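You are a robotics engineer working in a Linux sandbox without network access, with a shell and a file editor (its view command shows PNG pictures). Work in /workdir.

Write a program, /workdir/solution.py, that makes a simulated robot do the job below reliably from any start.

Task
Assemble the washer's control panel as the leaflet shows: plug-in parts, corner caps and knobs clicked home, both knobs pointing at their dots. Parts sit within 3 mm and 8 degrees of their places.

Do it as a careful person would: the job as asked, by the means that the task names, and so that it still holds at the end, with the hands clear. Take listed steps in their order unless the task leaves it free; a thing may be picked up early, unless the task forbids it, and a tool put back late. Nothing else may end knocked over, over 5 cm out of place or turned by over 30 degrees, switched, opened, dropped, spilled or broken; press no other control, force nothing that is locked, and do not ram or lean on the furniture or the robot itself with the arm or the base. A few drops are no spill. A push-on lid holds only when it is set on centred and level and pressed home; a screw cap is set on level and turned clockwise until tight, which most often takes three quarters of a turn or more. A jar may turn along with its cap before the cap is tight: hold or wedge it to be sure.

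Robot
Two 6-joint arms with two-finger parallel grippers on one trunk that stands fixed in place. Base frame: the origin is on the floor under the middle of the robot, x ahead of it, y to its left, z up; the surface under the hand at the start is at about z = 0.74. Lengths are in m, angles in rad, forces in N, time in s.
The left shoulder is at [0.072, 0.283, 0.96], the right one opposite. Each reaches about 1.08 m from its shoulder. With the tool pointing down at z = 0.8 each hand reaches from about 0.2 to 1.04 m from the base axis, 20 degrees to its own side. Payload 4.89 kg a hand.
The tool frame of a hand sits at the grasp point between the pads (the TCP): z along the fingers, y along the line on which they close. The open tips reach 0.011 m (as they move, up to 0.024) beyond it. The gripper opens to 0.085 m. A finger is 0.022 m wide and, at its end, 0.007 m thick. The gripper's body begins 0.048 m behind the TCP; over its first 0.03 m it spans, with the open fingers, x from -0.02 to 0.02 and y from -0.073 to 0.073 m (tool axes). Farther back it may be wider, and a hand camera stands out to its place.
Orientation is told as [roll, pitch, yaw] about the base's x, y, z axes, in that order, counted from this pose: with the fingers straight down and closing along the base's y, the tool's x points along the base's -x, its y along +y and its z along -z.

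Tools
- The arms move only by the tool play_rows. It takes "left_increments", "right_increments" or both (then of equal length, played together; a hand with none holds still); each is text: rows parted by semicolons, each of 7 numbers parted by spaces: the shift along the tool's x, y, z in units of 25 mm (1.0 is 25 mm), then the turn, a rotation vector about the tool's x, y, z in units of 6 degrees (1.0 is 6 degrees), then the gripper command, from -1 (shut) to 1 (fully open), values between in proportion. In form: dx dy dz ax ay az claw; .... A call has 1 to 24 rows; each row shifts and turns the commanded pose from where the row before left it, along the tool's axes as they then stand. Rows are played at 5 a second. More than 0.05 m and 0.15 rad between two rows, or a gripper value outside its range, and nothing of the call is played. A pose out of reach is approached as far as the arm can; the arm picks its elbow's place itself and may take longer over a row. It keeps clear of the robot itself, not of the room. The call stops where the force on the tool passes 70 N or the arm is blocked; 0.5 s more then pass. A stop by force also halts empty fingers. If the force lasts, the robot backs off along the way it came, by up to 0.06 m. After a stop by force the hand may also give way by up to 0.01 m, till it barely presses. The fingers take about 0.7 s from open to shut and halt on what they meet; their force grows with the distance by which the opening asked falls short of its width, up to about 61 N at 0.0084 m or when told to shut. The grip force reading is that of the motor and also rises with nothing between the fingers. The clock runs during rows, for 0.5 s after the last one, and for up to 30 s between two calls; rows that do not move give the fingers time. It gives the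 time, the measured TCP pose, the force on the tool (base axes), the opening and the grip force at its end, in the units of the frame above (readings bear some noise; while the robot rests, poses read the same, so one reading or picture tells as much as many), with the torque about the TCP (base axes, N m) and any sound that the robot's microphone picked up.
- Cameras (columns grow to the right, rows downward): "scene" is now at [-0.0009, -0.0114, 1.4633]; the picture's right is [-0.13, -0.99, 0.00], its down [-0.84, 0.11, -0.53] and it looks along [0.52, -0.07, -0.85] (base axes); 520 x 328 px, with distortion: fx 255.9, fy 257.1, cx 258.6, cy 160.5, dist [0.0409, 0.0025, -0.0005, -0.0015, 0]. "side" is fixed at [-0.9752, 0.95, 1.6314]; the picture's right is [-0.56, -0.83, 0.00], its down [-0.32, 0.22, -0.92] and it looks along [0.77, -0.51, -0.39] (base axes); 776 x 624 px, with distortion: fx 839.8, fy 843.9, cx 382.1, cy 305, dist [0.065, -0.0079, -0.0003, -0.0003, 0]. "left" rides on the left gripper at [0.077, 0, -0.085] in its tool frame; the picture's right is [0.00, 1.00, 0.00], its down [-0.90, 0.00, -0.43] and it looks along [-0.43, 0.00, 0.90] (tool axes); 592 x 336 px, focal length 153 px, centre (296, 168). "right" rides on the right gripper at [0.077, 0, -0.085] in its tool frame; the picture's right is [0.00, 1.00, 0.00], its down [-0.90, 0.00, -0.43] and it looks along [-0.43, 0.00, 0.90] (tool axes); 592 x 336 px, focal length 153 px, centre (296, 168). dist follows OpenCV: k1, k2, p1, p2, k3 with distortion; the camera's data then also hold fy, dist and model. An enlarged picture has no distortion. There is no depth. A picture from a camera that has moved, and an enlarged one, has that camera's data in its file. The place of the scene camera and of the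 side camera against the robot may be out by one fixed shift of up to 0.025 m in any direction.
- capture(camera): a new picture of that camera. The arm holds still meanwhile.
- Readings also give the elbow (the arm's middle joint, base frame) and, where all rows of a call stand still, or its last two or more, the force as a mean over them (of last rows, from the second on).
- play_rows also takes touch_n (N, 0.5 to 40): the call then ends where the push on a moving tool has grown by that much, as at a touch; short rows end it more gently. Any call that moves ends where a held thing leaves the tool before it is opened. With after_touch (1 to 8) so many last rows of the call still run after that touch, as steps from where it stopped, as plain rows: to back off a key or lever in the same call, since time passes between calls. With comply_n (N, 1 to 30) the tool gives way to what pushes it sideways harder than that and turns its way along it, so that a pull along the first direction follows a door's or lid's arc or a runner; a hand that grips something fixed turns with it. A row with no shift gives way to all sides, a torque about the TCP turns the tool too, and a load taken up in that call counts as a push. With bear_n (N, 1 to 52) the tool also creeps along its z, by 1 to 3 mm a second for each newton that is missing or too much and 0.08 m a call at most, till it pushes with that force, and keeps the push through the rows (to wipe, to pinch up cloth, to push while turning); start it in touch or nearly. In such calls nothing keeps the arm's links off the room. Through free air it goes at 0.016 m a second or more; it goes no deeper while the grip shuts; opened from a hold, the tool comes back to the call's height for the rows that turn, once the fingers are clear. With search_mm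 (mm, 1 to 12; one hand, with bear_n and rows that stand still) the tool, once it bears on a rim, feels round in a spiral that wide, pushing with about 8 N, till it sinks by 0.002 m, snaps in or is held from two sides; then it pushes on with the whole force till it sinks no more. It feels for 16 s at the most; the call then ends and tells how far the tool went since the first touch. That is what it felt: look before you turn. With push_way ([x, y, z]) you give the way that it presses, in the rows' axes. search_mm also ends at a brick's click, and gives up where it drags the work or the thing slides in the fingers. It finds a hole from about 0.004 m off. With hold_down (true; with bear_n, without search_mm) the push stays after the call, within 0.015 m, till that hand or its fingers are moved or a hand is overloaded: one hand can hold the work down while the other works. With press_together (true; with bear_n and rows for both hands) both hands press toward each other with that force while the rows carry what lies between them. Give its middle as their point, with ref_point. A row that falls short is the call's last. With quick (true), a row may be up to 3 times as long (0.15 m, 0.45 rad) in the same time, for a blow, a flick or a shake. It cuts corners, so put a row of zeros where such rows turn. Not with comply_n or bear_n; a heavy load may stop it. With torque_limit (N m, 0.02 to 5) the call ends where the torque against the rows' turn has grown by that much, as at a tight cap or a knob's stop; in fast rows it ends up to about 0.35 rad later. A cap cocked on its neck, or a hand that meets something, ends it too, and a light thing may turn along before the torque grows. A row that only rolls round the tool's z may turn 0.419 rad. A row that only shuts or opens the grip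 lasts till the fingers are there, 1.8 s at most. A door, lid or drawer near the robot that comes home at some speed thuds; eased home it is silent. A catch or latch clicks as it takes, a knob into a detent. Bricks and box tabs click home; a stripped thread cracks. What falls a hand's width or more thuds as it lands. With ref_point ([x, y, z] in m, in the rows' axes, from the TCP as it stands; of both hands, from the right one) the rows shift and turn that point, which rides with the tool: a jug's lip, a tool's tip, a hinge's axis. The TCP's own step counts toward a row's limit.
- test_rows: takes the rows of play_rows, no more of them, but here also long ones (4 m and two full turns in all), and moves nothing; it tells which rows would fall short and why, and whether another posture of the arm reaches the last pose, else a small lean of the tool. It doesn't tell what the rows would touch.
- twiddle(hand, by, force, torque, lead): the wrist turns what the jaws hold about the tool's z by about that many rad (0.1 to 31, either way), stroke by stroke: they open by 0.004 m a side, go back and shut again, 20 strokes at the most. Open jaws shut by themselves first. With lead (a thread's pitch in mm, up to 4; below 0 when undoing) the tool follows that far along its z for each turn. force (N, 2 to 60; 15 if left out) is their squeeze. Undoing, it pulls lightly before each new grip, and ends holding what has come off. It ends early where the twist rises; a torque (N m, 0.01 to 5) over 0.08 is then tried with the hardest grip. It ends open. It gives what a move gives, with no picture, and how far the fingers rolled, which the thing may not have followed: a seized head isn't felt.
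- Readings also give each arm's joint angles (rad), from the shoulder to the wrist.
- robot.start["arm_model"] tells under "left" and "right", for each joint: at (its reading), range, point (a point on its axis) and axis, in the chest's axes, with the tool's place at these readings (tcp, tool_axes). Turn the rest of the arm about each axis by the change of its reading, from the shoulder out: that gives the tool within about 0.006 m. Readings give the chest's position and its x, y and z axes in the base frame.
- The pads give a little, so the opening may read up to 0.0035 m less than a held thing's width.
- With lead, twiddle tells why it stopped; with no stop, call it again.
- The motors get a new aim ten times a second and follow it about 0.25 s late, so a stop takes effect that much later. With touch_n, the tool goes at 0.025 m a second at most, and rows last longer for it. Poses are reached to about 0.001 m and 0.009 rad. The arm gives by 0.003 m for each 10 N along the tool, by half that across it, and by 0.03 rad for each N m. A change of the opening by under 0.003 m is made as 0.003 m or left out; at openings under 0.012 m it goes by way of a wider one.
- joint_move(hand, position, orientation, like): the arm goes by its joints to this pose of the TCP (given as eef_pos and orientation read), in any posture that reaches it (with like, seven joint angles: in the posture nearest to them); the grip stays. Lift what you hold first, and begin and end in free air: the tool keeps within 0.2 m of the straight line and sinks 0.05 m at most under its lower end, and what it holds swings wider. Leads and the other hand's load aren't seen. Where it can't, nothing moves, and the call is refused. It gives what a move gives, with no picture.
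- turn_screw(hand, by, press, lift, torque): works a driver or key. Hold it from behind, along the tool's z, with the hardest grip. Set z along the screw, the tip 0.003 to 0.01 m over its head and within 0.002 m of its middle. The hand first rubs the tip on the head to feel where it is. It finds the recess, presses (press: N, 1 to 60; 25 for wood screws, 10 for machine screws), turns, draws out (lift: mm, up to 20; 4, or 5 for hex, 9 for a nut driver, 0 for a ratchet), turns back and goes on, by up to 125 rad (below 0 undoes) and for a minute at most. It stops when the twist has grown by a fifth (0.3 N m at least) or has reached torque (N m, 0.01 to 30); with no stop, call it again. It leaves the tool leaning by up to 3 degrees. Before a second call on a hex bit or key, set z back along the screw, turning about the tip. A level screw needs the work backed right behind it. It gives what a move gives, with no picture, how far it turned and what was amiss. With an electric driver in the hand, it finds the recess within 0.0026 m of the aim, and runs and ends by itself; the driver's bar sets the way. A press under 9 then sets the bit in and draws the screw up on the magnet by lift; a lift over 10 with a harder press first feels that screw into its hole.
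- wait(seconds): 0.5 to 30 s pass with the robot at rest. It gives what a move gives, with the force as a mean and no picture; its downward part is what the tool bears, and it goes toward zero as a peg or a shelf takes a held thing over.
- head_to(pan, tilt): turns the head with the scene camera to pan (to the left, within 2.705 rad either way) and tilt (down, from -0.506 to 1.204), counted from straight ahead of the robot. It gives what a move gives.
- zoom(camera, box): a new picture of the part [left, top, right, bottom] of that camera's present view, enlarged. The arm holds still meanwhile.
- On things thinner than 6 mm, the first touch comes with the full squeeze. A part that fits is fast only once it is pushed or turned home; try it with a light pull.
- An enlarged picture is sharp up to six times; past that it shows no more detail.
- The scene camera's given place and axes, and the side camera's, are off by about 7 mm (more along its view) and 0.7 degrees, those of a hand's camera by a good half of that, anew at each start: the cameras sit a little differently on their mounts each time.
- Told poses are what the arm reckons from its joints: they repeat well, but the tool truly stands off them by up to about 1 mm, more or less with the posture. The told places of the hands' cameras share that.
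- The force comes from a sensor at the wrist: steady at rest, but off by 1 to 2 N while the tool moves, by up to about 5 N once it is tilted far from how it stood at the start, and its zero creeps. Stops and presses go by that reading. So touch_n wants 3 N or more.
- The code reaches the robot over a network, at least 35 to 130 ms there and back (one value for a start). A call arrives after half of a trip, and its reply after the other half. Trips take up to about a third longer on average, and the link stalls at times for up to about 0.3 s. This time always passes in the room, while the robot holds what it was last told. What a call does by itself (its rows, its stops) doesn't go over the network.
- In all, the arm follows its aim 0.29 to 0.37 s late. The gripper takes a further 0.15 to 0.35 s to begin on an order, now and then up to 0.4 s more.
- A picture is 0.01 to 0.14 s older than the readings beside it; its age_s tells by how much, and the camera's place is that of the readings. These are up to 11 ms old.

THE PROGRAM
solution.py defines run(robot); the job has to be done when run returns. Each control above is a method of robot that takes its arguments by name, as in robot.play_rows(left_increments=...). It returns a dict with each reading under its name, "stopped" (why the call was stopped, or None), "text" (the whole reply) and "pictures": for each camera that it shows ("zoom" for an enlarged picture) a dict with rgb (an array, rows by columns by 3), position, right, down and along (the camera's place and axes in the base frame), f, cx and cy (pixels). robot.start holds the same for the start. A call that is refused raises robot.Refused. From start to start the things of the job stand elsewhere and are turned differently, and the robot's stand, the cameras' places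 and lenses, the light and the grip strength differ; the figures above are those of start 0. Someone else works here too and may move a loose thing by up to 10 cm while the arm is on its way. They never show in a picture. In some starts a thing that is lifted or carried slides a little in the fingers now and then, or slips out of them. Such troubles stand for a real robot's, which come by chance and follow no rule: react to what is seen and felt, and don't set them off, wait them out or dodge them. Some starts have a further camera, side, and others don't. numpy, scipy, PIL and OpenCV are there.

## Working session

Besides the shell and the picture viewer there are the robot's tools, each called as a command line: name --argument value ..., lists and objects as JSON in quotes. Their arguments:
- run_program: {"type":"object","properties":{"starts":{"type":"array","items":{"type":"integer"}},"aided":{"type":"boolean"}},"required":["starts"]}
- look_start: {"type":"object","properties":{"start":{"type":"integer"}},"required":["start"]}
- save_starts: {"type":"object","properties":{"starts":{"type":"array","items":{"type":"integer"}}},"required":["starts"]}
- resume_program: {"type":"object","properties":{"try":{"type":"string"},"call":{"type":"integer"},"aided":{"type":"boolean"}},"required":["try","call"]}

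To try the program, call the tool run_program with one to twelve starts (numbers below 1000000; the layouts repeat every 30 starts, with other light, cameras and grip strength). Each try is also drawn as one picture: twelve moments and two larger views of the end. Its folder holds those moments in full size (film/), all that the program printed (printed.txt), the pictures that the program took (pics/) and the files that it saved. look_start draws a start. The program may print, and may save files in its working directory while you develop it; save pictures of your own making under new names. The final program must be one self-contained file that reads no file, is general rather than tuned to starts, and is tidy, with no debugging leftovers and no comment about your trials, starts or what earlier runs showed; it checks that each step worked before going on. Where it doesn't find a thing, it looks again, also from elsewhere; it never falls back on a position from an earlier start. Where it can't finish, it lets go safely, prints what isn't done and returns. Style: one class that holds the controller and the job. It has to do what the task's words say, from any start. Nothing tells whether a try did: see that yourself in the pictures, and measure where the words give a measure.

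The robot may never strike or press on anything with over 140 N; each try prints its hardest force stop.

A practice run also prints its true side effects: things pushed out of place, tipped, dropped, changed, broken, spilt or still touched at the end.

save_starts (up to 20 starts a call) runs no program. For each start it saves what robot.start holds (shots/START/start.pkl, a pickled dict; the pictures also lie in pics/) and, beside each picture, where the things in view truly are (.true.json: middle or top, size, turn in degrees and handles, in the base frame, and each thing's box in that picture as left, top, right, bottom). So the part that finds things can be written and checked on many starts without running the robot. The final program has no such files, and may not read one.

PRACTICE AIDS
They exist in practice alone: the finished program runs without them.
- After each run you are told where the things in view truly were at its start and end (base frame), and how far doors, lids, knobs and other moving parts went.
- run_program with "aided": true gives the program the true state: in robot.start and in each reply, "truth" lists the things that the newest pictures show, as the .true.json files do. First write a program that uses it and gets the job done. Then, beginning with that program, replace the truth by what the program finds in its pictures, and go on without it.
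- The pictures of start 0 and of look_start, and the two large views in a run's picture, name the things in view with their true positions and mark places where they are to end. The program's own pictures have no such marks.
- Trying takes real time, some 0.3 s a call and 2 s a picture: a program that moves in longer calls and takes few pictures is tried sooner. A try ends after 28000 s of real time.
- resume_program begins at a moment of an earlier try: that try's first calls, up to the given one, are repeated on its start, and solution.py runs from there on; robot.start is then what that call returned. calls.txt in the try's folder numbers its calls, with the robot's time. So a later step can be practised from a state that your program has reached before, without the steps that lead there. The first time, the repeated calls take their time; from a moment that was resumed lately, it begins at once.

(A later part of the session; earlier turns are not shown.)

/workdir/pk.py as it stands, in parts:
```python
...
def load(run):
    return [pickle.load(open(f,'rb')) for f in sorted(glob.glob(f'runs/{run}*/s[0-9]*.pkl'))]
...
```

run_program --starts '[136,137,138,139,140,141,142,143,144,156,157,205]'

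```text
start 136: the program ran to its end; ended at 1131 s after 739 calls; force stops 0; side effects: none; picture: runs/040_start136/film.png
truly, at the start (base frame, m): control board middle [0.505, 0.07, 0.768], turned -91.0 degrees; power button middle [0.604, 0.011, 0.756], turned -97.0 degrees; programme button middle [0.417, -0.205, 0.756], turned 102.0 degrees; programme button middle [0.283, -0.111, 0.756], turned 51.0 degrees; programme button middle [0.604, -0.07, 0.756], turned 41.0 degrees; programme button middle [0.374, -0.204, 0.756], turned -102.0 degrees; start button middle [0.547, -0.312, 0.756], turned -55.0 degrees; panel fascia middle [0.362, 0.144, 0.75], turned -83.0 degrees; motor relay middle [0.6, 0.125, 0.748], turned -74.0 degrees; pump relay middle [0.591, 0.167, 0.748], turned 16.0 degrees; valve relay middle [0.572, 0.442, 0.748], turned 58.0 degrees; fuse carrier middle [0.247, 0.264, 0.745], turned 103.0 degrees; display module middle [0.731, 0.418, 0.752], turned -131.0 degrees; round buzzer middle [0.314, 0.449, 0.749], turned -73.0 degrees; corner cap middle [0.538, 0.308, 0.748], turned 116.0 degrees; corner cap middle [0.415, 0.346, 0.748], turned -149.0 degrees
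truly, at the end (base frame, m): control board middle [0.505, 0.07, 0.768], turned -91.0 degrees; power button middle [0.477, 0.16, 0.774], turned -98.0 degrees; programme button middle [0.476, 0.088, 0.774], turned 161.0 degrees; programme button middle [0.476, 0.124, 0.774], turned 80.0 degrees; programme button middle [0.475, 0.015, 0.774], turned 41.0 degrees; programme button middle [0.476, 0.052, 0.774], turned -43.0 degrees; start button middle [0.475, -0.02, 0.774], turned -25.0 degrees; panel fascia middle [0.506, 0.07, 0.79], turned -90.0 degrees; motor relay middle [0.53, 0.131, 0.763], turned -91.0 degrees; pump relay middle [0.529, 0.007, 0.763], turned 90.0 degrees; valve relay middle [0.501, 0.192, 0.764], turned 90.0 degrees; display module middle [0.533, 0.069, 0.767], turned -90.0 degrees; round buzzer middle [0.498, -0.052, 0.762], turned -164.0 degrees; corner cap middle [0.542, -0.067, 0.792], turned 86.0 degrees; corner cap middle [0.466, -0.066, 0.792], turned -180.0 degrees; corner cap middle [0.545, 0.205, 0.792], turned 154.0 degrees
The panel is assembled.

start 137: the program ran to its end; ended at 1228 s after 803 calls; force stops 0; side effects: none; picture: runs/040_start137/film.png
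truly, at the start (base frame, m): control board middle [0.525, 0.02, 0.768], turned -91.0 degrees; power button middle [0.704, -0.204, 0.756], turned 129.0 degrees; programme button middle [0.633, -0.014, 0.756], turned -119.0 degrees; programme button middle [0.589, -0.287, 0.756], turned 5.0 degrees; programme button middle [0.32, -0.287, 0.756], turned -64.0 degrees; programme button middle [0.576, -0.167, 0.756], turned -111.0 degrees; start button middle [0.356, -0.161, 0.756], turned 149.0 degrees; panel fascia middle [0.399, 0.036, 0.75], turned -90.0 degrees; motor relay middle [0.486, 0.432, 0.748], turned 29.0 degrees; pump relay middle [0.295, 0.184, 0.748], turned -154.0 degrees; valve relay middle [0.372, 0.358, 0.748], turned -40.0 degrees; fuse carrier middle [0.599, 0.399, 0.745], turned -74.0 degrees; display module middle [0.473, 0.372, 0.752], turned -108.0 degrees; round buzzer middle [0.547, 0.263, 0.749], turned -94.0 degrees; corner cap middle [0.4, 0.214, 0.748], turned 32.0 degrees; corner cap middle [0.335, 0.274, 0.748], turned 167.0 degrees
truly, at the end (base frame, m): control board middle [0.524, 0.021, 0.768], turned -91.0 degrees; power button middle [0.495, 0.111, 0.774], turned 159.0 degrees; programme button middle [0.494, 0.003, 0.774], turned -119.0 degrees; programme button middle [0.495, 0.076, 0.774], turned 64.0 degrees; programme button middle [0.494, -0.033, 0.774], turned -5.0 degrees; programme button middle [0.494, 0.04, 0.774], turned -21.0 degrees; start button middle [0.493, -0.069, 0.774], turned 149.0 degrees; panel fascia middle [0.524, 0.021, 0.79], turned -91.0 degrees; motor relay middle [0.549, 0.083, 0.763], turned -92.0 degrees; fuse carrier middle [0.519, -0.059, 0.763], turned -90.0 degrees; display module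 middle [0.552, 0.02, 0.767], turned 89.0 degrees; round buzzer middle [0.517, -0.101, 0.762], turned -95.0 degrees; corner cap middle [0.488, 0.157, 0.792], turned 1.0 degrees; corner cap middle [0.485, -0.115, 0.792], turned 136.0 degrees; corner cap middle [0.564, 0.156, 0.792], turned -154.0 degrees; corner cap middle [0.561, -0.116, 0.792], turned -109.0 degrees
yellow relay: it is no longer where it was
The panel is assembled.

start 138: the program ran to its end; ended at 1144 s after 753 calls; force stops 0; side effects: none; picture: runs/040_start138/film.png
truly, at the start (base frame, m): control board middle [0.535, 0.082, 0.768], turned -88.0 degrees; power button middle [0.655, -0.077, 0.756], turned 61.0 degrees; programme button middle [0.667, 0.004, 0.756], turned 101.0 degrees; programme button middle [0.508, -0.171, 0.756], turned -29.0 degrees; programme button middle [0.54, -0.265, 0.756], turned -179.0 degrees; programme button middle [0.476, -0.322, 0.756], turned -24.0 degrees; start button middle [0.333, -0.229, 0.756], turned -157.0 degrees; panel fascia middle [0.378, 0.028, 0.75], turned -101.0 degrees; motor relay middle [0.647, 0.224, 0.748], turned -114.0 degrees; pump relay middle [0.535, 0.307, 0.748], turned 53.0 degrees; valve relay middle [0.376, 0.356, 0.748], turned 4.0 degrees; fuse carrier middle [0.604, 0.303, 0.745], turned -109.0 degrees; display module middle [0.654, 0.104, 0.752], turned -51.0 degrees; round buzzer middle [0.605, 0.357, 0.749], turned 133.0 degrees; corner cap middle [0.388, 0.234, 0.748], turned -152.0 degrees; corner cap middle [0.545, 0.363, 0.748], turned -97.0 degrees
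truly, at the end (base frame, m): control board middle [0.535, 0.081, 0.768], turned -89.0 degrees; power button middle [0.503, 0.171, 0.774], turned 62.0 degrees; programme button middle [0.506, 0.063, 0.774], turned 133.0 degrees; programme button middle [0.506, 0.026, 0.774], turned -28.0 degrees; programme button middle [0.505, 0.099, 0.774], turned -117.0 degrees; programme button middle [0.504, 0.135, 0.774], turned 38.0 degrees; start button middle [0.508, -0.009, 0.774], turned -126.0 degrees; panel fascia middle [0.535, 0.081, 0.79], turned -89.0 degrees; motor relay middle [0.558, 0.144, 0.764], turned -89.0 degrees; pump relay middle [0.561, 0.02, 0.763], turned -89.0 degrees; valve relay middle [0.526, 0.203, 0.763], turned 92.0 degrees; fuse carrier middle [0.533, 0.001, 0.763], turned -89.0 degrees; display module middle [0.563, 0.082, 0.767], turned -88.0 degrees; round buzzer middle [0.532, -0.041, 0.762], turned 135.0 degrees; corner cap middle [0.501, -0.056, 0.792], turned 180.0 degrees; corner cap middle [0.57, 0.218, 0.792], turned -96.0 degrees
The panel is assembled.

start 139: the program ran to its end; ended at 1174 s after 780 calls; force stops 0; side effects: none; picture: runs/040_start139/film.png
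truly, at the start (base frame, m): control board middle [0.454, 0.009, 0.768], turned -92.0 degrees; power button middle [0.581, 0.062, 0.756], turned -139.0 degrees; programme button middle [0.568, -0.138, 0.756], turned 155.0 degrees; programme button middle [0.36, -0.379, 0.756], turned -106.0 degrees; programme button middle [0.466, -0.229, 0.756], turned -26.0 degrees; programme button middle [0.283, -0.219, 0.756], turned 84.0 degrees; start button middle [0.518, -0.277, 0.756], turned -10.0 degrees; panel fascia middle [0.292, -0.003, 0.75], turned -95.0 degrees; motor relay middle [0.542, 0.188, 0.748], turned -4.0 degrees; pump relay middle [0.56, 0.342, 0.748], turned -53.0 degrees; valve relay middle [0.355, 0.42, 0.748], turned -81.0 degrees; fuse carrier middle [0.405, 0.254, 0.745], turned -150.0 degrees; display module middle [0.328, 0.264, 0.752], turned 164.0 degrees; round buzzer middle [0.513, 0.323, 0.749], turned 34.0 degrees; corner cap middle [0.355, 0.19, 0.748], turned 7.0 degrees; corner cap middle [0.527, 0.247, 0.748], turned -90.0 degrees
truly, at the end (base frame, m): control board middle [0.455, 0.009, 0.768], turned -93.0 degrees; power button middle [0.429, 0.1, 0.774], turned -141.0 degrees; programme button middle [0.424, -0.008, 0.774], turned -170.0 degrees; programme button middle [0.426, 0.028, 0.774], turned -19.0 degrees; programme button middle [0.422, -0.044, 0.774], turned -29.0 degrees; programme button middle [0.428, 0.064, 0.774], turned 111.0 degrees; start button middle [0.421, -0.08, 0.774], turned 17.0 degrees; panel fascia middle [0.455, 0.009, 0.79], turned -93.0 degrees; motor relay middle [0.482, 0.07, 0.763], turned 87.0 degrees; pump relay middle [0.476, -0.054, 0.763], turned 87.0 degrees; valve relay middle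 [0.454, 0.131, 0.763], turned 87.0 degrees; fuse carrier middle [0.447, -0.071, 0.763], turned 87.0 degrees; display module middle [0.483, 0.008, 0.768], turned 88.0 degrees; round buzzer middle [0.443, -0.113, 0.762], turned 31.0 degrees; corner cap middle [0.411, -0.125, 0.792], turned 5.0 degrees; corner cap middle [0.499, 0.143, 0.792], turned -119.0 degrees
white button: it slipped out of the fingers
The panel is assembled.

start 140: the program ran to its end; ended at 1189 s after 746 calls; force stops 0; side effects: none; picture: runs/040_start140/film.png
truly, at the start (base frame, m): control board middle [0.48, 0.093, 0.768], turned -94.0 degrees; power button middle [0.293, -0.181, 0.756], turned -111.0 degrees; programme button middle [0.42, -0.297, 0.756], turned 77.0 degrees; programme button middle [0.295, -0.11, 0.756], turned 161.0 degrees; programme button middle [0.627, -0.272, 0.756], turned -29.0 degrees; programme button middle [0.42, -0.13, 0.756], turned -11.0 degrees; start button middle [0.622, -0.174, 0.756], turned 124.0 degrees; panel fascia middle [0.306, 0.115, 0.75], turned 84.0 degrees; motor relay middle [0.551, 0.536, 0.748], turned -76.0 degrees; pump relay middle [0.285, 0.37, 0.748], turned 44.0 degrees; valve relay middle [0.572, 0.325, 0.748], turned 178.0 degrees; fuse carrier middle [0.359, 0.496, 0.745], turned 58.0 degrees; display module middle [0.617, 0.08, 0.752], turned 154.0 degrees; round buzzer middle [0.622, 0.322, 0.749], turned 31.0 degrees; corner cap middle [0.533, 0.28, 0.748], turned 174.0 degrees; corner cap middle [0.467, 0.277, 0.748], turned -68.0 degrees
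truly, at the end (base frame, m): control board middle [0.481, 0.093, 0.768], turned -94.0 degrees; power button middle [0.456, 0.185, 0.774], turned -84.0 degrees; programme button middle [0.454, 0.149, 0.774], turned 133.0 degrees; programme button middle [0.447, 0.041, 0.774], turned 127.0 degrees; programme button middle [0.451, 0.113, 0.774], turned 27.0 degrees; programme button middle [0.449, 0.077, 0.774], turned 15.0 degrees; start button middle [0.445, 0.005, 0.774], turned 150.0 degrees; panel fascia middle [0.481, 0.093, 0.79], turned -93.0 degrees; motor relay middle [0.509, 0.153, 0.763], turned 86.0 degrees; valve relay middle [0.482, 0.215, 0.763], turned -93.0 degrees; fuse carrier middle [0.472, 0.014, 0.763], turned 86.0 degrees; display module middle [0.509, 0.091, 0.768], turned 87.0 degrees; round buzzer middle [0.467, -0.028, 0.762], turned 27.0 degrees; corner cap middle [0.527, 0.226, 0.792], turned 111.0 degrees; corner cap middle [0.451, 0.231, 0.792], turned 18.0 degrees; corner cap middle [0.434, -0.04, 0.792], turned -68.0 degrees
The panel is assembled.

start 141: the program ran to its end; ended at 1171 s after 739 calls; force stops 0; side effects: none; picture: runs/040_start141/film.png
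truly, at the start (base frame, m): control board middle [0.52, -0.05, 0.768], turned -90.0 degrees; power button middle [0.657, -0.051, 0.756], turned -86.0 degrees; programme button middle [0.41, -0.36, 0.756], turned -83.0 degrees; programme button middle [0.589, -0.39, 0.756], turned -147.0 degrees; programme button middle [0.576, -0.235, 0.756], turned -80.0 degrees; programme button middle [0.657, -0.133, 0.756], turned -70.0 degrees; start button middle [0.495, -0.45, 0.756], turned -83.0 degrees; panel fascia middle [0.342, -0.047, 0.75], turned -94.0 degrees; motor relay middle [0.619, 0.103, 0.748], turned -1.0 degrees; pump relay middle [0.544, 0.222, 0.748], turned -168.0 degrees; valve relay middle [0.477, 0.363, 0.748], turned -179.0 degrees; fuse carrier middle [0.462, 0.213, 0.745], turned -64.0 degrees; display module middle [0.645, 0.259, 0.752], turned -66.0 degrees; round buzzer middle [0.627, 0.17, 0.749], turned 114.0 degrees; corner cap middle [0.63, 0.062, 0.748], turned -118.0 degrees; corner cap middle [0.334, 0.288, 0.748], turned -81.0 degrees
truly, at the end (base frame, m): control board middle [0.521, -0.049, 0.768], turned -90.0 degrees; power button middle [0.491, 0.041, 0.774], turned -86.0 degrees; programme button middle [0.491, -0.031, 0.774], turned -23.0 degrees; programme button middle [0.49, -0.067, 0.774], turned -87.0 degrees; programme button middle [0.491, 0.005, 0.774], turned 13.0 degrees; programme button middle [0.491, -0.103, 0.774], turned -71.0 degrees; start button middle [0.49, -0.139, 0.774], turned -23.0 degrees; panel fascia middle [0.521, -0.049, 0.79], turned -90.0 degrees; motor relay middle [0.545, 0.013, 0.763], turned 89.0 degrees; pump relay middle [0.544, -0.111, 0.763], turned -90.0 degrees; valve relay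 middle [0.515, 0.072, 0.763], turned 91.0 degrees; fuse carrier middle [0.516, -0.129, 0.764], turned -89.0 degrees; display module middle [0.549, -0.049, 0.768], turned -90.0 degrees; round buzzer middle [0.514, -0.171, 0.762], turned 114.0 degrees; corner cap middle [0.559, 0.086, 0.792], turned -118.0 degrees; corner cap middle [0.482, -0.185, 0.792], turned -108.0 degrees
yellow relay: it is no longer where it was
The panel is assembled.

start 142: the program ran to its end; ended at 1206 s after 765 calls; force stops 0; side effects: none; picture: runs/040_start142/film.png
truly, at the start (base frame, m): control board middle [0.584, 0.107, 0.768], turned -92.0 degrees; power button middle [0.625, -0.153, 0.756], turned 38.0 degrees; programme button middle [0.679, -0.248, 0.756], turned 13.0 degrees; programme button middle [0.536, -0.174, 0.756], turned -101.0 degrees; programme button middle [0.39, -0.116, 0.756], turned -51.0 degrees; programme button middle [0.646, -0.324, 0.756], turned -74.0 degrees; start button middle [0.675, -0.03, 0.756], turned -80.0 degrees; panel fascia middle [0.42, 0.1, 0.75], turned -90.0 degrees; motor relay middle [0.54, 0.397, 0.748], turned 155.0 degrees; pump relay middle [0.332, 0.234, 0.748], turned -53.0 degrees; valve relay middle [0.339, 0.298, 0.748], turned -163.0 degrees; fuse carrier middle [0.346, 0.165, 0.745], turned 95.0 degrees; display module middle [0.693, 0.069, 0.752], turned 136.0 degrees; round buzzer middle [0.472, 0.389, 0.749], turned -41.0 degrees; corner cap middle [0.53, 0.303, 0.748], turned -30.0 degrees; corner cap middle [0.529, 0.449, 0.748], turned -64.0 degrees
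truly, at the end (base frame, m): control board middle [0.584, 0.107, 0.768], turned -92.0 degrees; power button middle [0.558, 0.198, 0.774], turned 67.0 degrees; programme button middle [0.554, 0.09, 0.774], turned 71.0 degrees; programme button middle [0.556, 0.162, 0.774], turned -43.0 degrees; programme button middle [0.555, 0.126, 0.774], turned -17.0 degrees; programme button middle [0.552, 0.054, 0.774], turned -76.0 degrees; start button middle [0.551, 0.018, 0.774], turned -82.0 degrees; panel fascia middle [0.583, 0.107, 0.79], turned -92.0 degrees; motor relay middle [0.61, 0.168, 0.763], turned 88.0 degrees; pump relay middle [0.606, 0.044, 0.763], turned -92.0 degrees; valve relay middle [0.582, 0.229, 0.763], turned 89.0 degrees; fuse carrier middle [0.577, 0.027, 0.763], turned 88.0 degrees; display module middle [0.612, 0.106, 0.767], turned -92.0 degrees; round buzzer middle [0.574, -0.015, 0.762], turned -43.0 degrees; corner cap middle [0.551, 0.244, 0.792], turned -2.0 degrees; corner cap middle [0.627, 0.241, 0.792], turned -96.0 degrees
The panel is assembled.

start 143: the program ran to its end; ended at 1402 s after 848 calls; force stops 0; side effects: none; picture: runs/040_start143/film.png
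truly, at the start (base frame, m): control board middle [0.821, -0.059, 0.768], turned -89.0 degrees; power button middle [0.921, -0.146, 0.756], turned 56.0 degrees; programme button middle [0.829, -0.387, 0.756], turned -178.0 degrees; programme button middle [0.763, -0.388, 0.756], turned 138.0 degrees; programme button middle [0.813, -0.302, 0.756], turned -121.0 degrees; programme button middle [0.715, -0.416, 0.756], turned 176.0 degrees; start button middle [0.62, -0.35, 0.756], turned 100.0 degrees; panel fascia middle [0.667, -0.074, 0.75], turned -89.0 degrees; motor relay middle [0.655, 0.347, 0.748], turned -87.0 degrees; pump relay middle [0.893, 0.385, 0.748], turned -14.0 degrees; valve relay middle [0.946, 0.012, 0.748], turned 118.0 degrees; fuse carrier middle [0.863, 0.187, 0.745], turned 12.0 degrees; display module middle [0.597, 0.213, 0.752], turned -4.0 degrees; round buzzer middle [0.969, 0.131, 0.749], turned 71.0 degrees; corner cap middle [0.783, 0.118, 0.748], turned -44.0 degrees; corner cap middle [0.781, 0.218, 0.748], turned 42.0 degrees
truly, at the end (base frame, m): control board middle [0.82, -0.059, 0.768], turned -89.0 degrees; power button middle [0.789, 0.03, 0.774], turned 86.0 degrees; programme button middle [0.792, -0.113, 0.774], turned -177.0 degrees; programme button middle [0.79, -0.041, 0.774], turned -161.0 degrees; programme button middle [0.791, -0.078, 0.774], turned -60.0 degrees; programme button middle [0.789, -0.005, 0.774], turned -123.0 degrees; start button middle [0.792, -0.149, 0.774], turned 131.0 degrees; panel fascia middle [0.82, -0.059, 0.79], turned -89.0 degrees; motor relay middle [0.843, 0.004, 0.763], turned -89.0 degrees; pump relay middle [0.846, -0.12, 0.764], turned -89.0 degrees; fuse carrier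 middle [0.818, -0.139, 0.763], turned 93.0 degrees; display module middle [0.848, -0.058, 0.768], turned 91.0 degrees; round buzzer middle [0.817, -0.181, 0.762], turned 42.0 degrees; corner cap middle [0.78, 0.076, 0.792], turned 18.0 degrees; corner cap middle [0.856, 0.078, 0.792], turned 13.0 degrees; corner cap middle [0.861, -0.194, 0.792], turned -1.0 degrees
yellow relay: it slipped out of the fingers
fuse: it slipped out of the fingers
The panel is assembled.

start 144: the program ran to its end; ended at 1260 s after 818 calls; force stops 0; side effects: none; picture: runs/040_start144/film.png
truly, at the start (base frame, m): control board middle [0.562, 0.018, 0.768], turned 91.0 degrees; power button middle [0.334, -0.16, 0.756], turned 36.0 degrees; programme button middle [0.63, -0.222, 0.756], turned -6.0 degrees; programme button middle [0.653, -0.098, 0.756], turned 147.0 degrees; programme button middle [0.699, -0.292, 0.756], turned 32.0 degrees; programme button middle [0.385, -0.26, 0.756], turned -43.0 degrees; start button middle [0.653, -0.281, 0.756], turned 154.0 degrees; panel fascia middle [0.392, 0.048, 0.75], turned -76.0 degrees; motor relay middle [0.648, 0.314, 0.748], turned 163.0 degrees; pump relay middle [0.52, 0.349, 0.748], turned -17.0 degrees; valve relay middle [0.529, 0.42, 0.748], turned -14.0 degrees; fuse carrier middle [0.409, 0.336, 0.745], turned 67.0 degrees; display module middle [0.578, 0.307, 0.752], turned 136.0 degrees; round buzzer middle [0.605, 0.415, 0.749], turned -145.0 degrees; corner cap middle [0.425, 0.279, 0.748], turned 167.0 degrees; corner cap middle [0.495, 0.284, 0.748], turned -160.0 degrees
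truly, at the end (base frame, m): control board middle [0.562, 0.017, 0.768], turned 91.0 degrees; power button middle [0.593, -0.073, 0.774], turned 37.0 degrees; programme button middle [0.593, -0.036, 0.774], turned 54.0 degrees; programme button middle [0.592, 0.0, 0.774], turned 177.0 degrees; programme button middle [0.592, 0.035, 0.774], turned 93.0 degrees; programme button middle [0.592, 0.071, 0.774], turned 18.0 degrees; start button middle [0.591, 0.107, 0.774], turned -175.0 degrees; panel fascia middle [0.562, 0.018, 0.79], turned 91.0 degrees; motor relay middle [0.539, -0.045, 0.763], turned -90.0 degrees; pump relay middle [0.538, 0.079, 0.763], turned -89.0 degrees; valve relay middle [0.57, -0.105, 0.763], turned -89.0 degrees; fuse carrier middle [0.565, 0.097, 0.763], turned -89.0 degrees; display module middle [0.534, 0.017, 0.768], turned -89.0 degrees; round buzzer middle [0.567, 0.139, 0.762], turned -144.0 degrees; corner cap middle [0.523, 0.153, 0.792], turned 137.0 degrees; corner cap middle [0.602, -0.118, 0.792], turned 170.0 degrees
blue relay: it slipped out of the fingers
fuse: it slipped out of the fingers
The panel is assembled.

start 156: the program ran to its end; ended at 1157 s after 752 calls; force stops 0; side effects: none; picture: runs/040_start156/film.png
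truly, at the start (base frame, m): control board middle [0.576, -0.103, 0.768], turned -89.0 degrees; power button middle [0.68, -0.131, 0.756], turned -58.0 degrees; programme button middle [0.685, -0.253, 0.756], turned 155.0 degrees; programme button middle [0.627, -0.364, 0.756], turned -77.0 degrees; programme button middle [0.549, -0.299, 0.756], turned -15.0 degrees; programme button middle [0.42, -0.331, 0.756], turned -93.0 degrees; start button middle [0.677, -0.21, 0.756], turned 22.0 degrees; panel fascia middle [0.445, -0.09, 0.75], turned -89.0 degrees; motor relay middle [0.692, 0.036, 0.748], turned 169.0 degrees; pump relay middle [0.563, 0.232, 0.748], turned -151.0 degrees; valve relay middle [0.622, 0.127, 0.748], turned 50.0 degrees; fuse carrier middle [0.709, 0.27, 0.745], turned -87.0 degrees; display module middle [0.439, 0.25, 0.752], turned 83.0 degrees; round buzzer middle [0.731, 0.193, 0.749], turned 54.0 degrees; corner cap middle [0.458, 0.09, 0.748], turned -114.0 degrees; corner cap middle [0.623, 0.196, 0.748], turned -128.0 degrees
truly, at the end (base frame, m): control board middle [0.576, -0.103, 0.768], turned -89.0 degrees; power button middle [0.544, -0.013, 0.774], turned -27.0 degrees; programme button middle [0.546, -0.121, 0.774], turned -143.0 degrees; programme button middle [0.545, -0.049, 0.774], turned -16.0 degrees; programme button middle [0.547, -0.157, 0.774], turned -14.0 degrees; programme button middle [0.546, -0.085, 0.774], turned -33.0 degrees; start button middle [0.549, -0.193, 0.774], turned 53.0 degrees; panel fascia middle [0.576, -0.103, 0.79], turned -89.0 degrees; motor relay middle [0.599, -0.04, 0.763], turned -89.0 degrees; pump relay middle [0.602, -0.164, 0.763], turned -89.0 degrees; valve relay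 middle [0.568, 0.019, 0.763], turned -89.0 degrees; fuse carrier middle [0.574, -0.183, 0.763], turned -88.0 degrees; display module middle [0.604, -0.102, 0.768], turned 91.0 degrees; round buzzer middle [0.573, -0.225, 0.762], turned 56.0 degrees; corner cap middle [0.536, 0.032, 0.792], turned -112.0 degrees; corner cap middle [0.612, 0.034, 0.792], turned -158.0 degrees
yellow relay: it is no longer where it was
The panel is assembled.

start 157: the program ran to its end; ended at 1101 s after 721 calls; force stops 0; side effects: none; picture: runs/040_start157/film.png
truly, at the start (base frame, m): control board middle [0.549, 0.009, 0.768], turned -80.0 degrees; power button middle [0.663, -0.036, 0.756], turned -57.0 degrees; programme button middle [0.427, -0.344, 0.756], turned -126.0 degrees; programme button middle [0.571, -0.205, 0.756], turned 87.0 degrees; programme button middle [0.486, -0.414, 0.756], turned 30.0 degrees; programme button middle [0.37, -0.291, 0.756], turned -150.0 degrees; start button middle [0.595, -0.521, 0.756], turned -125.0 degrees; panel fascia middle [0.339, -0.095, 0.75], turned -93.0 degrees; motor relay middle [0.3, 0.115, 0.748], turned 63.0 degrees; pump relay middle [0.347, 0.095, 0.748], turned 174.0 degrees; valve relay middle [0.669, 0.273, 0.748], turned 78.0 degrees; fuse carrier middle [0.434, 0.326, 0.745], turned -177.0 degrees; display module middle [0.559, 0.304, 0.752], turned 1.0 degrees; round buzzer middle [0.332, 0.26, 0.749], turned 32.0 degrees; corner cap middle [0.521, 0.211, 0.748], turned -76.0 degrees; corner cap middle [0.443, 0.277, 0.748], turned -168.0 degrees
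truly, at the end (base frame, m): control board middle [0.549, 0.009, 0.768], turned -80.0 degrees; power button middle [0.503, 0.092, 0.774], turned -47.0 degrees; programme button middle [0.517, 0.021, 0.774], turned -56.0 degrees; programme button middle [0.529, -0.05, 0.774], turned 98.0 degrees; programme button middle [0.511, 0.056, 0.774], turned 130.0 degrees; programme button middle [0.523, -0.014, 0.774], turned -80.0 degrees; start button middle [0.536, -0.085, 0.774], turned -55.0 degrees; panel fascia middle [0.55, 0.009, 0.79], turned -80.0 degrees; motor relay middle [0.562, 0.074, 0.763], turned 100.0 degrees; pump relay middle [0.584, -0.048, 0.763], turned -80.0 degrees; valve relay middle [0.522, 0.127, 0.763], turned 100.0 degrees; fuse carrier middle [0.56, -0.071, 0.763], turned 101.0 degrees; display module middle [0.577, 0.013, 0.767], turned -80.0 degrees; round buzzer middle [0.565, -0.113, 0.762], turned 43.0 degrees; corner cap middle [0.536, -0.132, 0.792], turned -66.0 degrees; corner cap middle [0.563, 0.149, 0.792], turned 172.0 degrees
orange relay: it is no longer where it was
The panel is assembled.

start 205: the program ran to its end; ended at 1112 s after 747 calls; force stops 0; side effects: none; picture: runs/040_start205/film.png
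truly, at the start (base frame, m): control board middle [0.515, -0.117, 0.768], turned -89.0 degrees; power button middle [0.562, -0.326, 0.756], turned -179.0 degrees; programme button middle [0.614, -0.113, 0.756], turned -34.0 degrees; programme button middle [0.516, -0.431, 0.756], turned 180.0 degrees; programme button middle [0.61, -0.243, 0.756], turned -28.0 degrees; programme button middle [0.492, -0.491, 0.756], turned 80.0 degrees; start button middle [0.419, -0.512, 0.756], turned -127.0 degrees; panel fascia middle [0.328, -0.357, 0.75], turned 88.0 degrees; motor relay middle [0.37, 0.243, 0.748], turned 152.0 degrees; pump relay middle [0.594, 0.161, 0.748], turned -101.0 degrees; valve relay middle [0.517, 0.214, 0.748], turned 15.0 degrees; fuse carrier middle [0.356, 0.148, 0.745], turned 122.0 degrees; display module middle [0.459, 0.076, 0.752], turned -27.0 degrees; round buzzer middle [0.428, -0.141, 0.749], turned -82.0 degrees; corner cap middle [0.354, -0.118, 0.748], turned 2.0 degrees; corner cap middle [0.41, 0.166, 0.748], turned -43.0 degrees
truly, at the end (base frame, m): control board middle [0.515, -0.117, 0.768], turned -89.0 degrees; power button middle [0.482, -0.027, 0.774], turned -148.0 degrees; programme button middle [0.484, -0.099, 0.774], turned -33.0 degrees; programme button middle [0.483, -0.064, 0.774], turned -89.0 degrees; programme button middle [0.486, -0.171, 0.774], turned -27.0 degrees; programme button middle [0.485, -0.135, 0.774], turned 171.0 degrees; start button middle [0.487, -0.207, 0.774], turned -81.0 degrees; panel fascia middle [0.514, -0.116, 0.79], turned -89.0 degrees; motor relay middle [0.537, -0.054, 0.764], turned -90.0 degrees; pump relay middle [0.54, -0.178, 0.763], turned -89.0 degrees; valve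 relay middle [0.506, 0.005, 0.763], turned 91.0 degrees; fuse carrier middle [0.512, -0.197, 0.763], turned -88.0 degrees; display module middle [0.542, -0.116, 0.768], turned -89.0 degrees; round buzzer middle [0.511, -0.239, 0.762], turned -111.0 degrees; corner cap middle [0.473, 0.018, 0.792], turned 26.0 degrees; corner cap middle [0.556, -0.252, 0.792], turned 108.0 degrees
display: it slipped out of the fingers
The panel is assembled.
```

```bash
cd /workdir && cp solution.py final_040.py; python3 endcheck.py 040 | sed 's/np.float64//g; s/((/(/g; s/), (\([-0-9.]*\)))/, \1)/g'; ls runs/040_start136; head -c 900 runs/040_start136/calls.txt; grep -c -i "snap\|click" runs/040_start*/calls.txt; cat runs/040_start*/printed.txt | sort | uniq -c
```

```text
136 [(-0.03, -1.0), (-0.03, -0.6), (-0.03, -0.1), (0.17, -0.7), (0.17, -0.4), (0.17, 0.1)]
137 [(-0.08, -2.1), (-0.08, -1.2), (-0.08, -0.5), (0.12, -0.2), (0.13, -1.1), (0.13, 0.1)]
138 [(-0.02, 1.6), (-0.02, 2.2), (-0.01, 2.0), (0.18, 0.9), (0.18, 1.7), (0.18, 3.4)]
139 [(-0.09, -3.8), (-0.09, -3.7), (-0.09, -3.2), (0.11, -5.3), (0.11, -2.9), (0.11, -2.2)]
140 [(-0.01, -4.3), (-0.01, -3.2), (-0.0, -4.6), (0.18, -4.6), (0.18, -3.8), (0.19, -3.5)]
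141 [(-0.15, -1.7), (-0.15, -0.8), (-0.15, 1.2), (0.05, -1.0), (0.05, -0.1), (0.06, 1.1)]
142 [(0.0, 0.5), (0.01, -2.0), (0.01, -1.5), (0.2, -2.0), (0.2, -2.0), (0.2, -2.0)]
143 [(-0.16, 1.3), (-0.16, 1.4), (-0.16, 1.5), (0.04, -0.3), (0.04, 1.2), (0.04, 1.8)]
144 [(-0.08, -179.7), (-0.08, -179.4), (-0.08, -179.3), (0.11, -179.1), (0.11, -178.8), (0.12, 179.9)]
156 [(-0.21, 0.9), (-0.2, 1.3), (-0.2, 2.1), (0.0, 1.9), (-0.0, 2.1), (-0.0, 2.4)]
157 [(-0.09, 12.0), (-0.08, 10.9), (-0.08, 11.2), (0.11, 9.5), (0.11, 10.1), (0.11, 10.2)]
205 [(-0.22, 1.1), (-0.22, 1.2), (-0.22, 2.6), (-0.02, -0.0), (-0.02, 0.7)]
calls.txt
film
film.png
pics
printed.txt
solution.py
1 3.0 s play_rows
2 4.9 s play_rows
3 5.0 s zoom
4 7.5 s play_rows
5 7.6 s zoom
6 12.5 s play_rows
7 12.6 s zoom
8 15.6 s play_rows
9 15.7 s zoom
10 19.2 s play_rows
11 19.3 s zoom
12 21.4 s play_rows
13 21.5 s zoom
14 23.6 s play_rows
15 23.7 s zoom
16 27.2 s play_rows
17 27.3 s zoom
18 30.8 s play_rows
19 30.9 s zoom
20 37.1 s play_rows
21 39.9 s play_rows
22 41.0 s play_rows
23 46.6 s play_rows
24 49.0 s play_rows
25 49.0 s zoom
26 52.6 s play_rows
27 52.6 s zoom
28 56.2 s play_rows
29 56.3 s zoom
30 58.4 s play_rows
31 58.5 s zoom
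32 60.6 s play_rows
33 60.7 s zoom
34 64.2 s play_rows
35 64.3 s zoom
36 70.0 s play_rows
37 73.4 s play_rows
38 73.5 s zoom
39 79.5 s play_rows
40 81.1 s play_rows
41 81.2 s zoom
42 83.6 s play_rows
43 83.7 s zoom
44 87.0 s play_rows
45 88.2 s play_rows
46 88.3 s zoom
47 91.1 s play_rows
48 91.2 s zoom
49 95.5 s play_rows
50 99.3 s play_rows
51 99.4 s zoomruns/040_start136/calls.txt:0
runs/040_start137/calls.txt:0
runs/040_start138/calls.txt:0
runs/040_start139/calls.txt:0
runs/040_start140/calls.txt:0
runs/040_start141/calls.txt:0
runs/040_start142/calls.txt:0
runs/040_start143/calls.txt:0
runs/040_start144/calls.txt:0
runs/040_start156/calls.txt:0
runs/040_start157/calls.txt:0
runs/040_start205/calls.txt:0
     12 The panel is assembled.
      1 blue relay: it slipped out of the fingers
      1 display: it slipped out of the fingers
      2 fuse: it slipped out of the fingers
      1 orange relay: it is no longer where it was
      1 white button: it slipped out of the fingers
      3 yellow relay: it is no longer where it was
      1 yellow relay: it slipped out of the fingers
```

View /workdir/v/a.png

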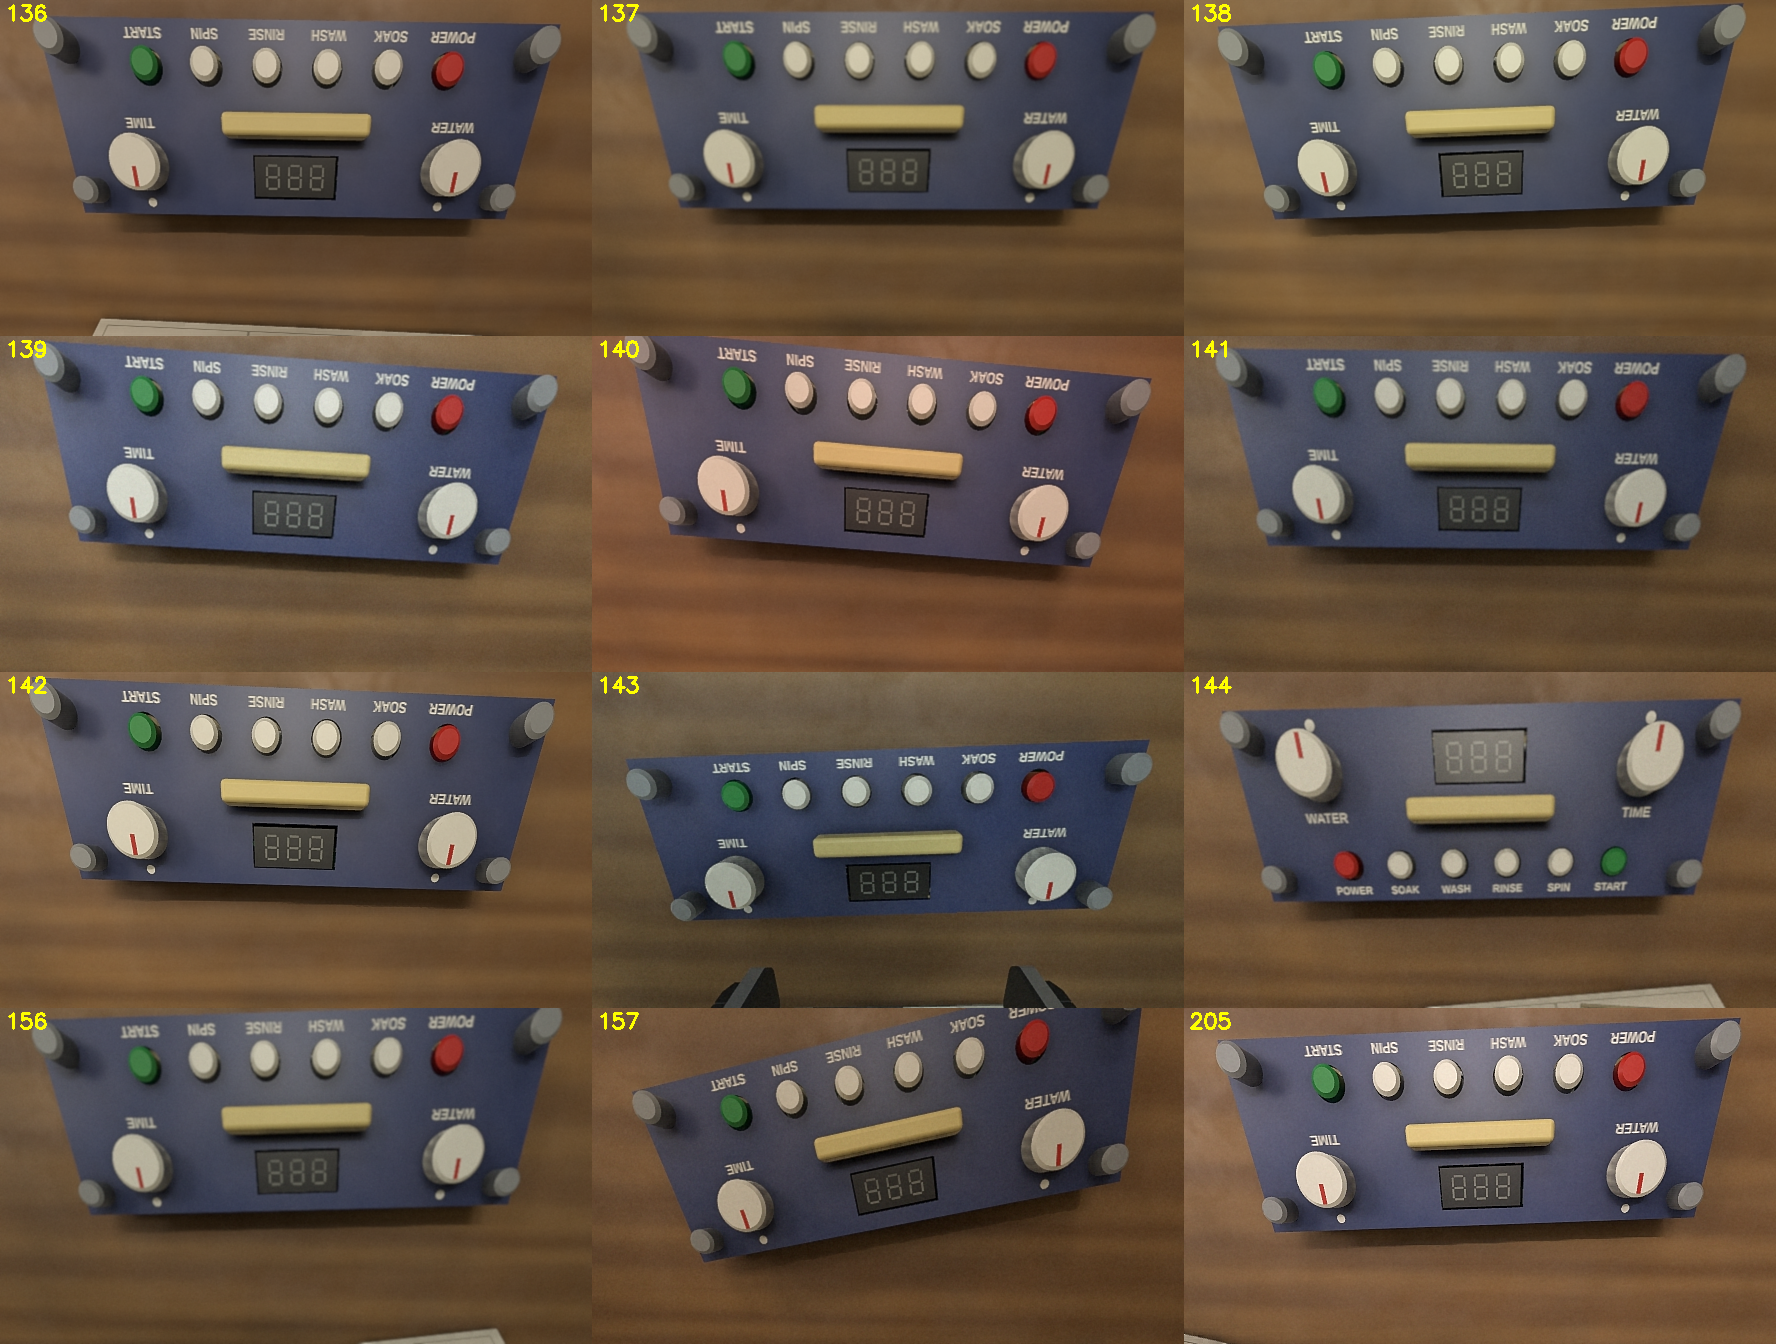

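```bash
cd /workdir && cat > t34.py <<'EOF'
import glob, json, cv2, numpy as np
tiles=[]
for s in (136,137,140,143):
    fs=sorted(glob.glob(f'runs/040_start{s}/pics/*_zoom.png'),key=lambda f:int(f.split('/')[-1].split('_')[0]))
    good=[]
    for i,f in enumerate(fs):
        im=cv2.imread(f); b,g,r=[im[...,k].astype(float) for k in range(3)]
        green=((g>1.25*r)&(g>1.25*b)).mean(); j=json.load(open(f.replace('.png','.json')))
        if green>0.1 and j['position'][2]>0.93 and j['f']<520: good.append(i)
    trip=[i for i in good if i-1 in good and i-2 in good][-1]
    for i in (trip-2,trip-1,trip):
        im=cv2.resize(cv2.imread(fs[i]),(592,336)); cv2.putText(im,f'{s} {fs[i].split("/")[-1][:4]}',(5,20),0,0.7,(0,255,255),2); tiles.append(im)
cv2.imwrite('v/a.png',np.vstack([np.hstack(tiles[i:i+3]) for i in range(0,12,3)]))
EOF
python3 t34.py; cmp solution.py runs/040_start136/solution.py && echo "solution.py is the one that ran"
```

```text
solution.py is the one that ran
```

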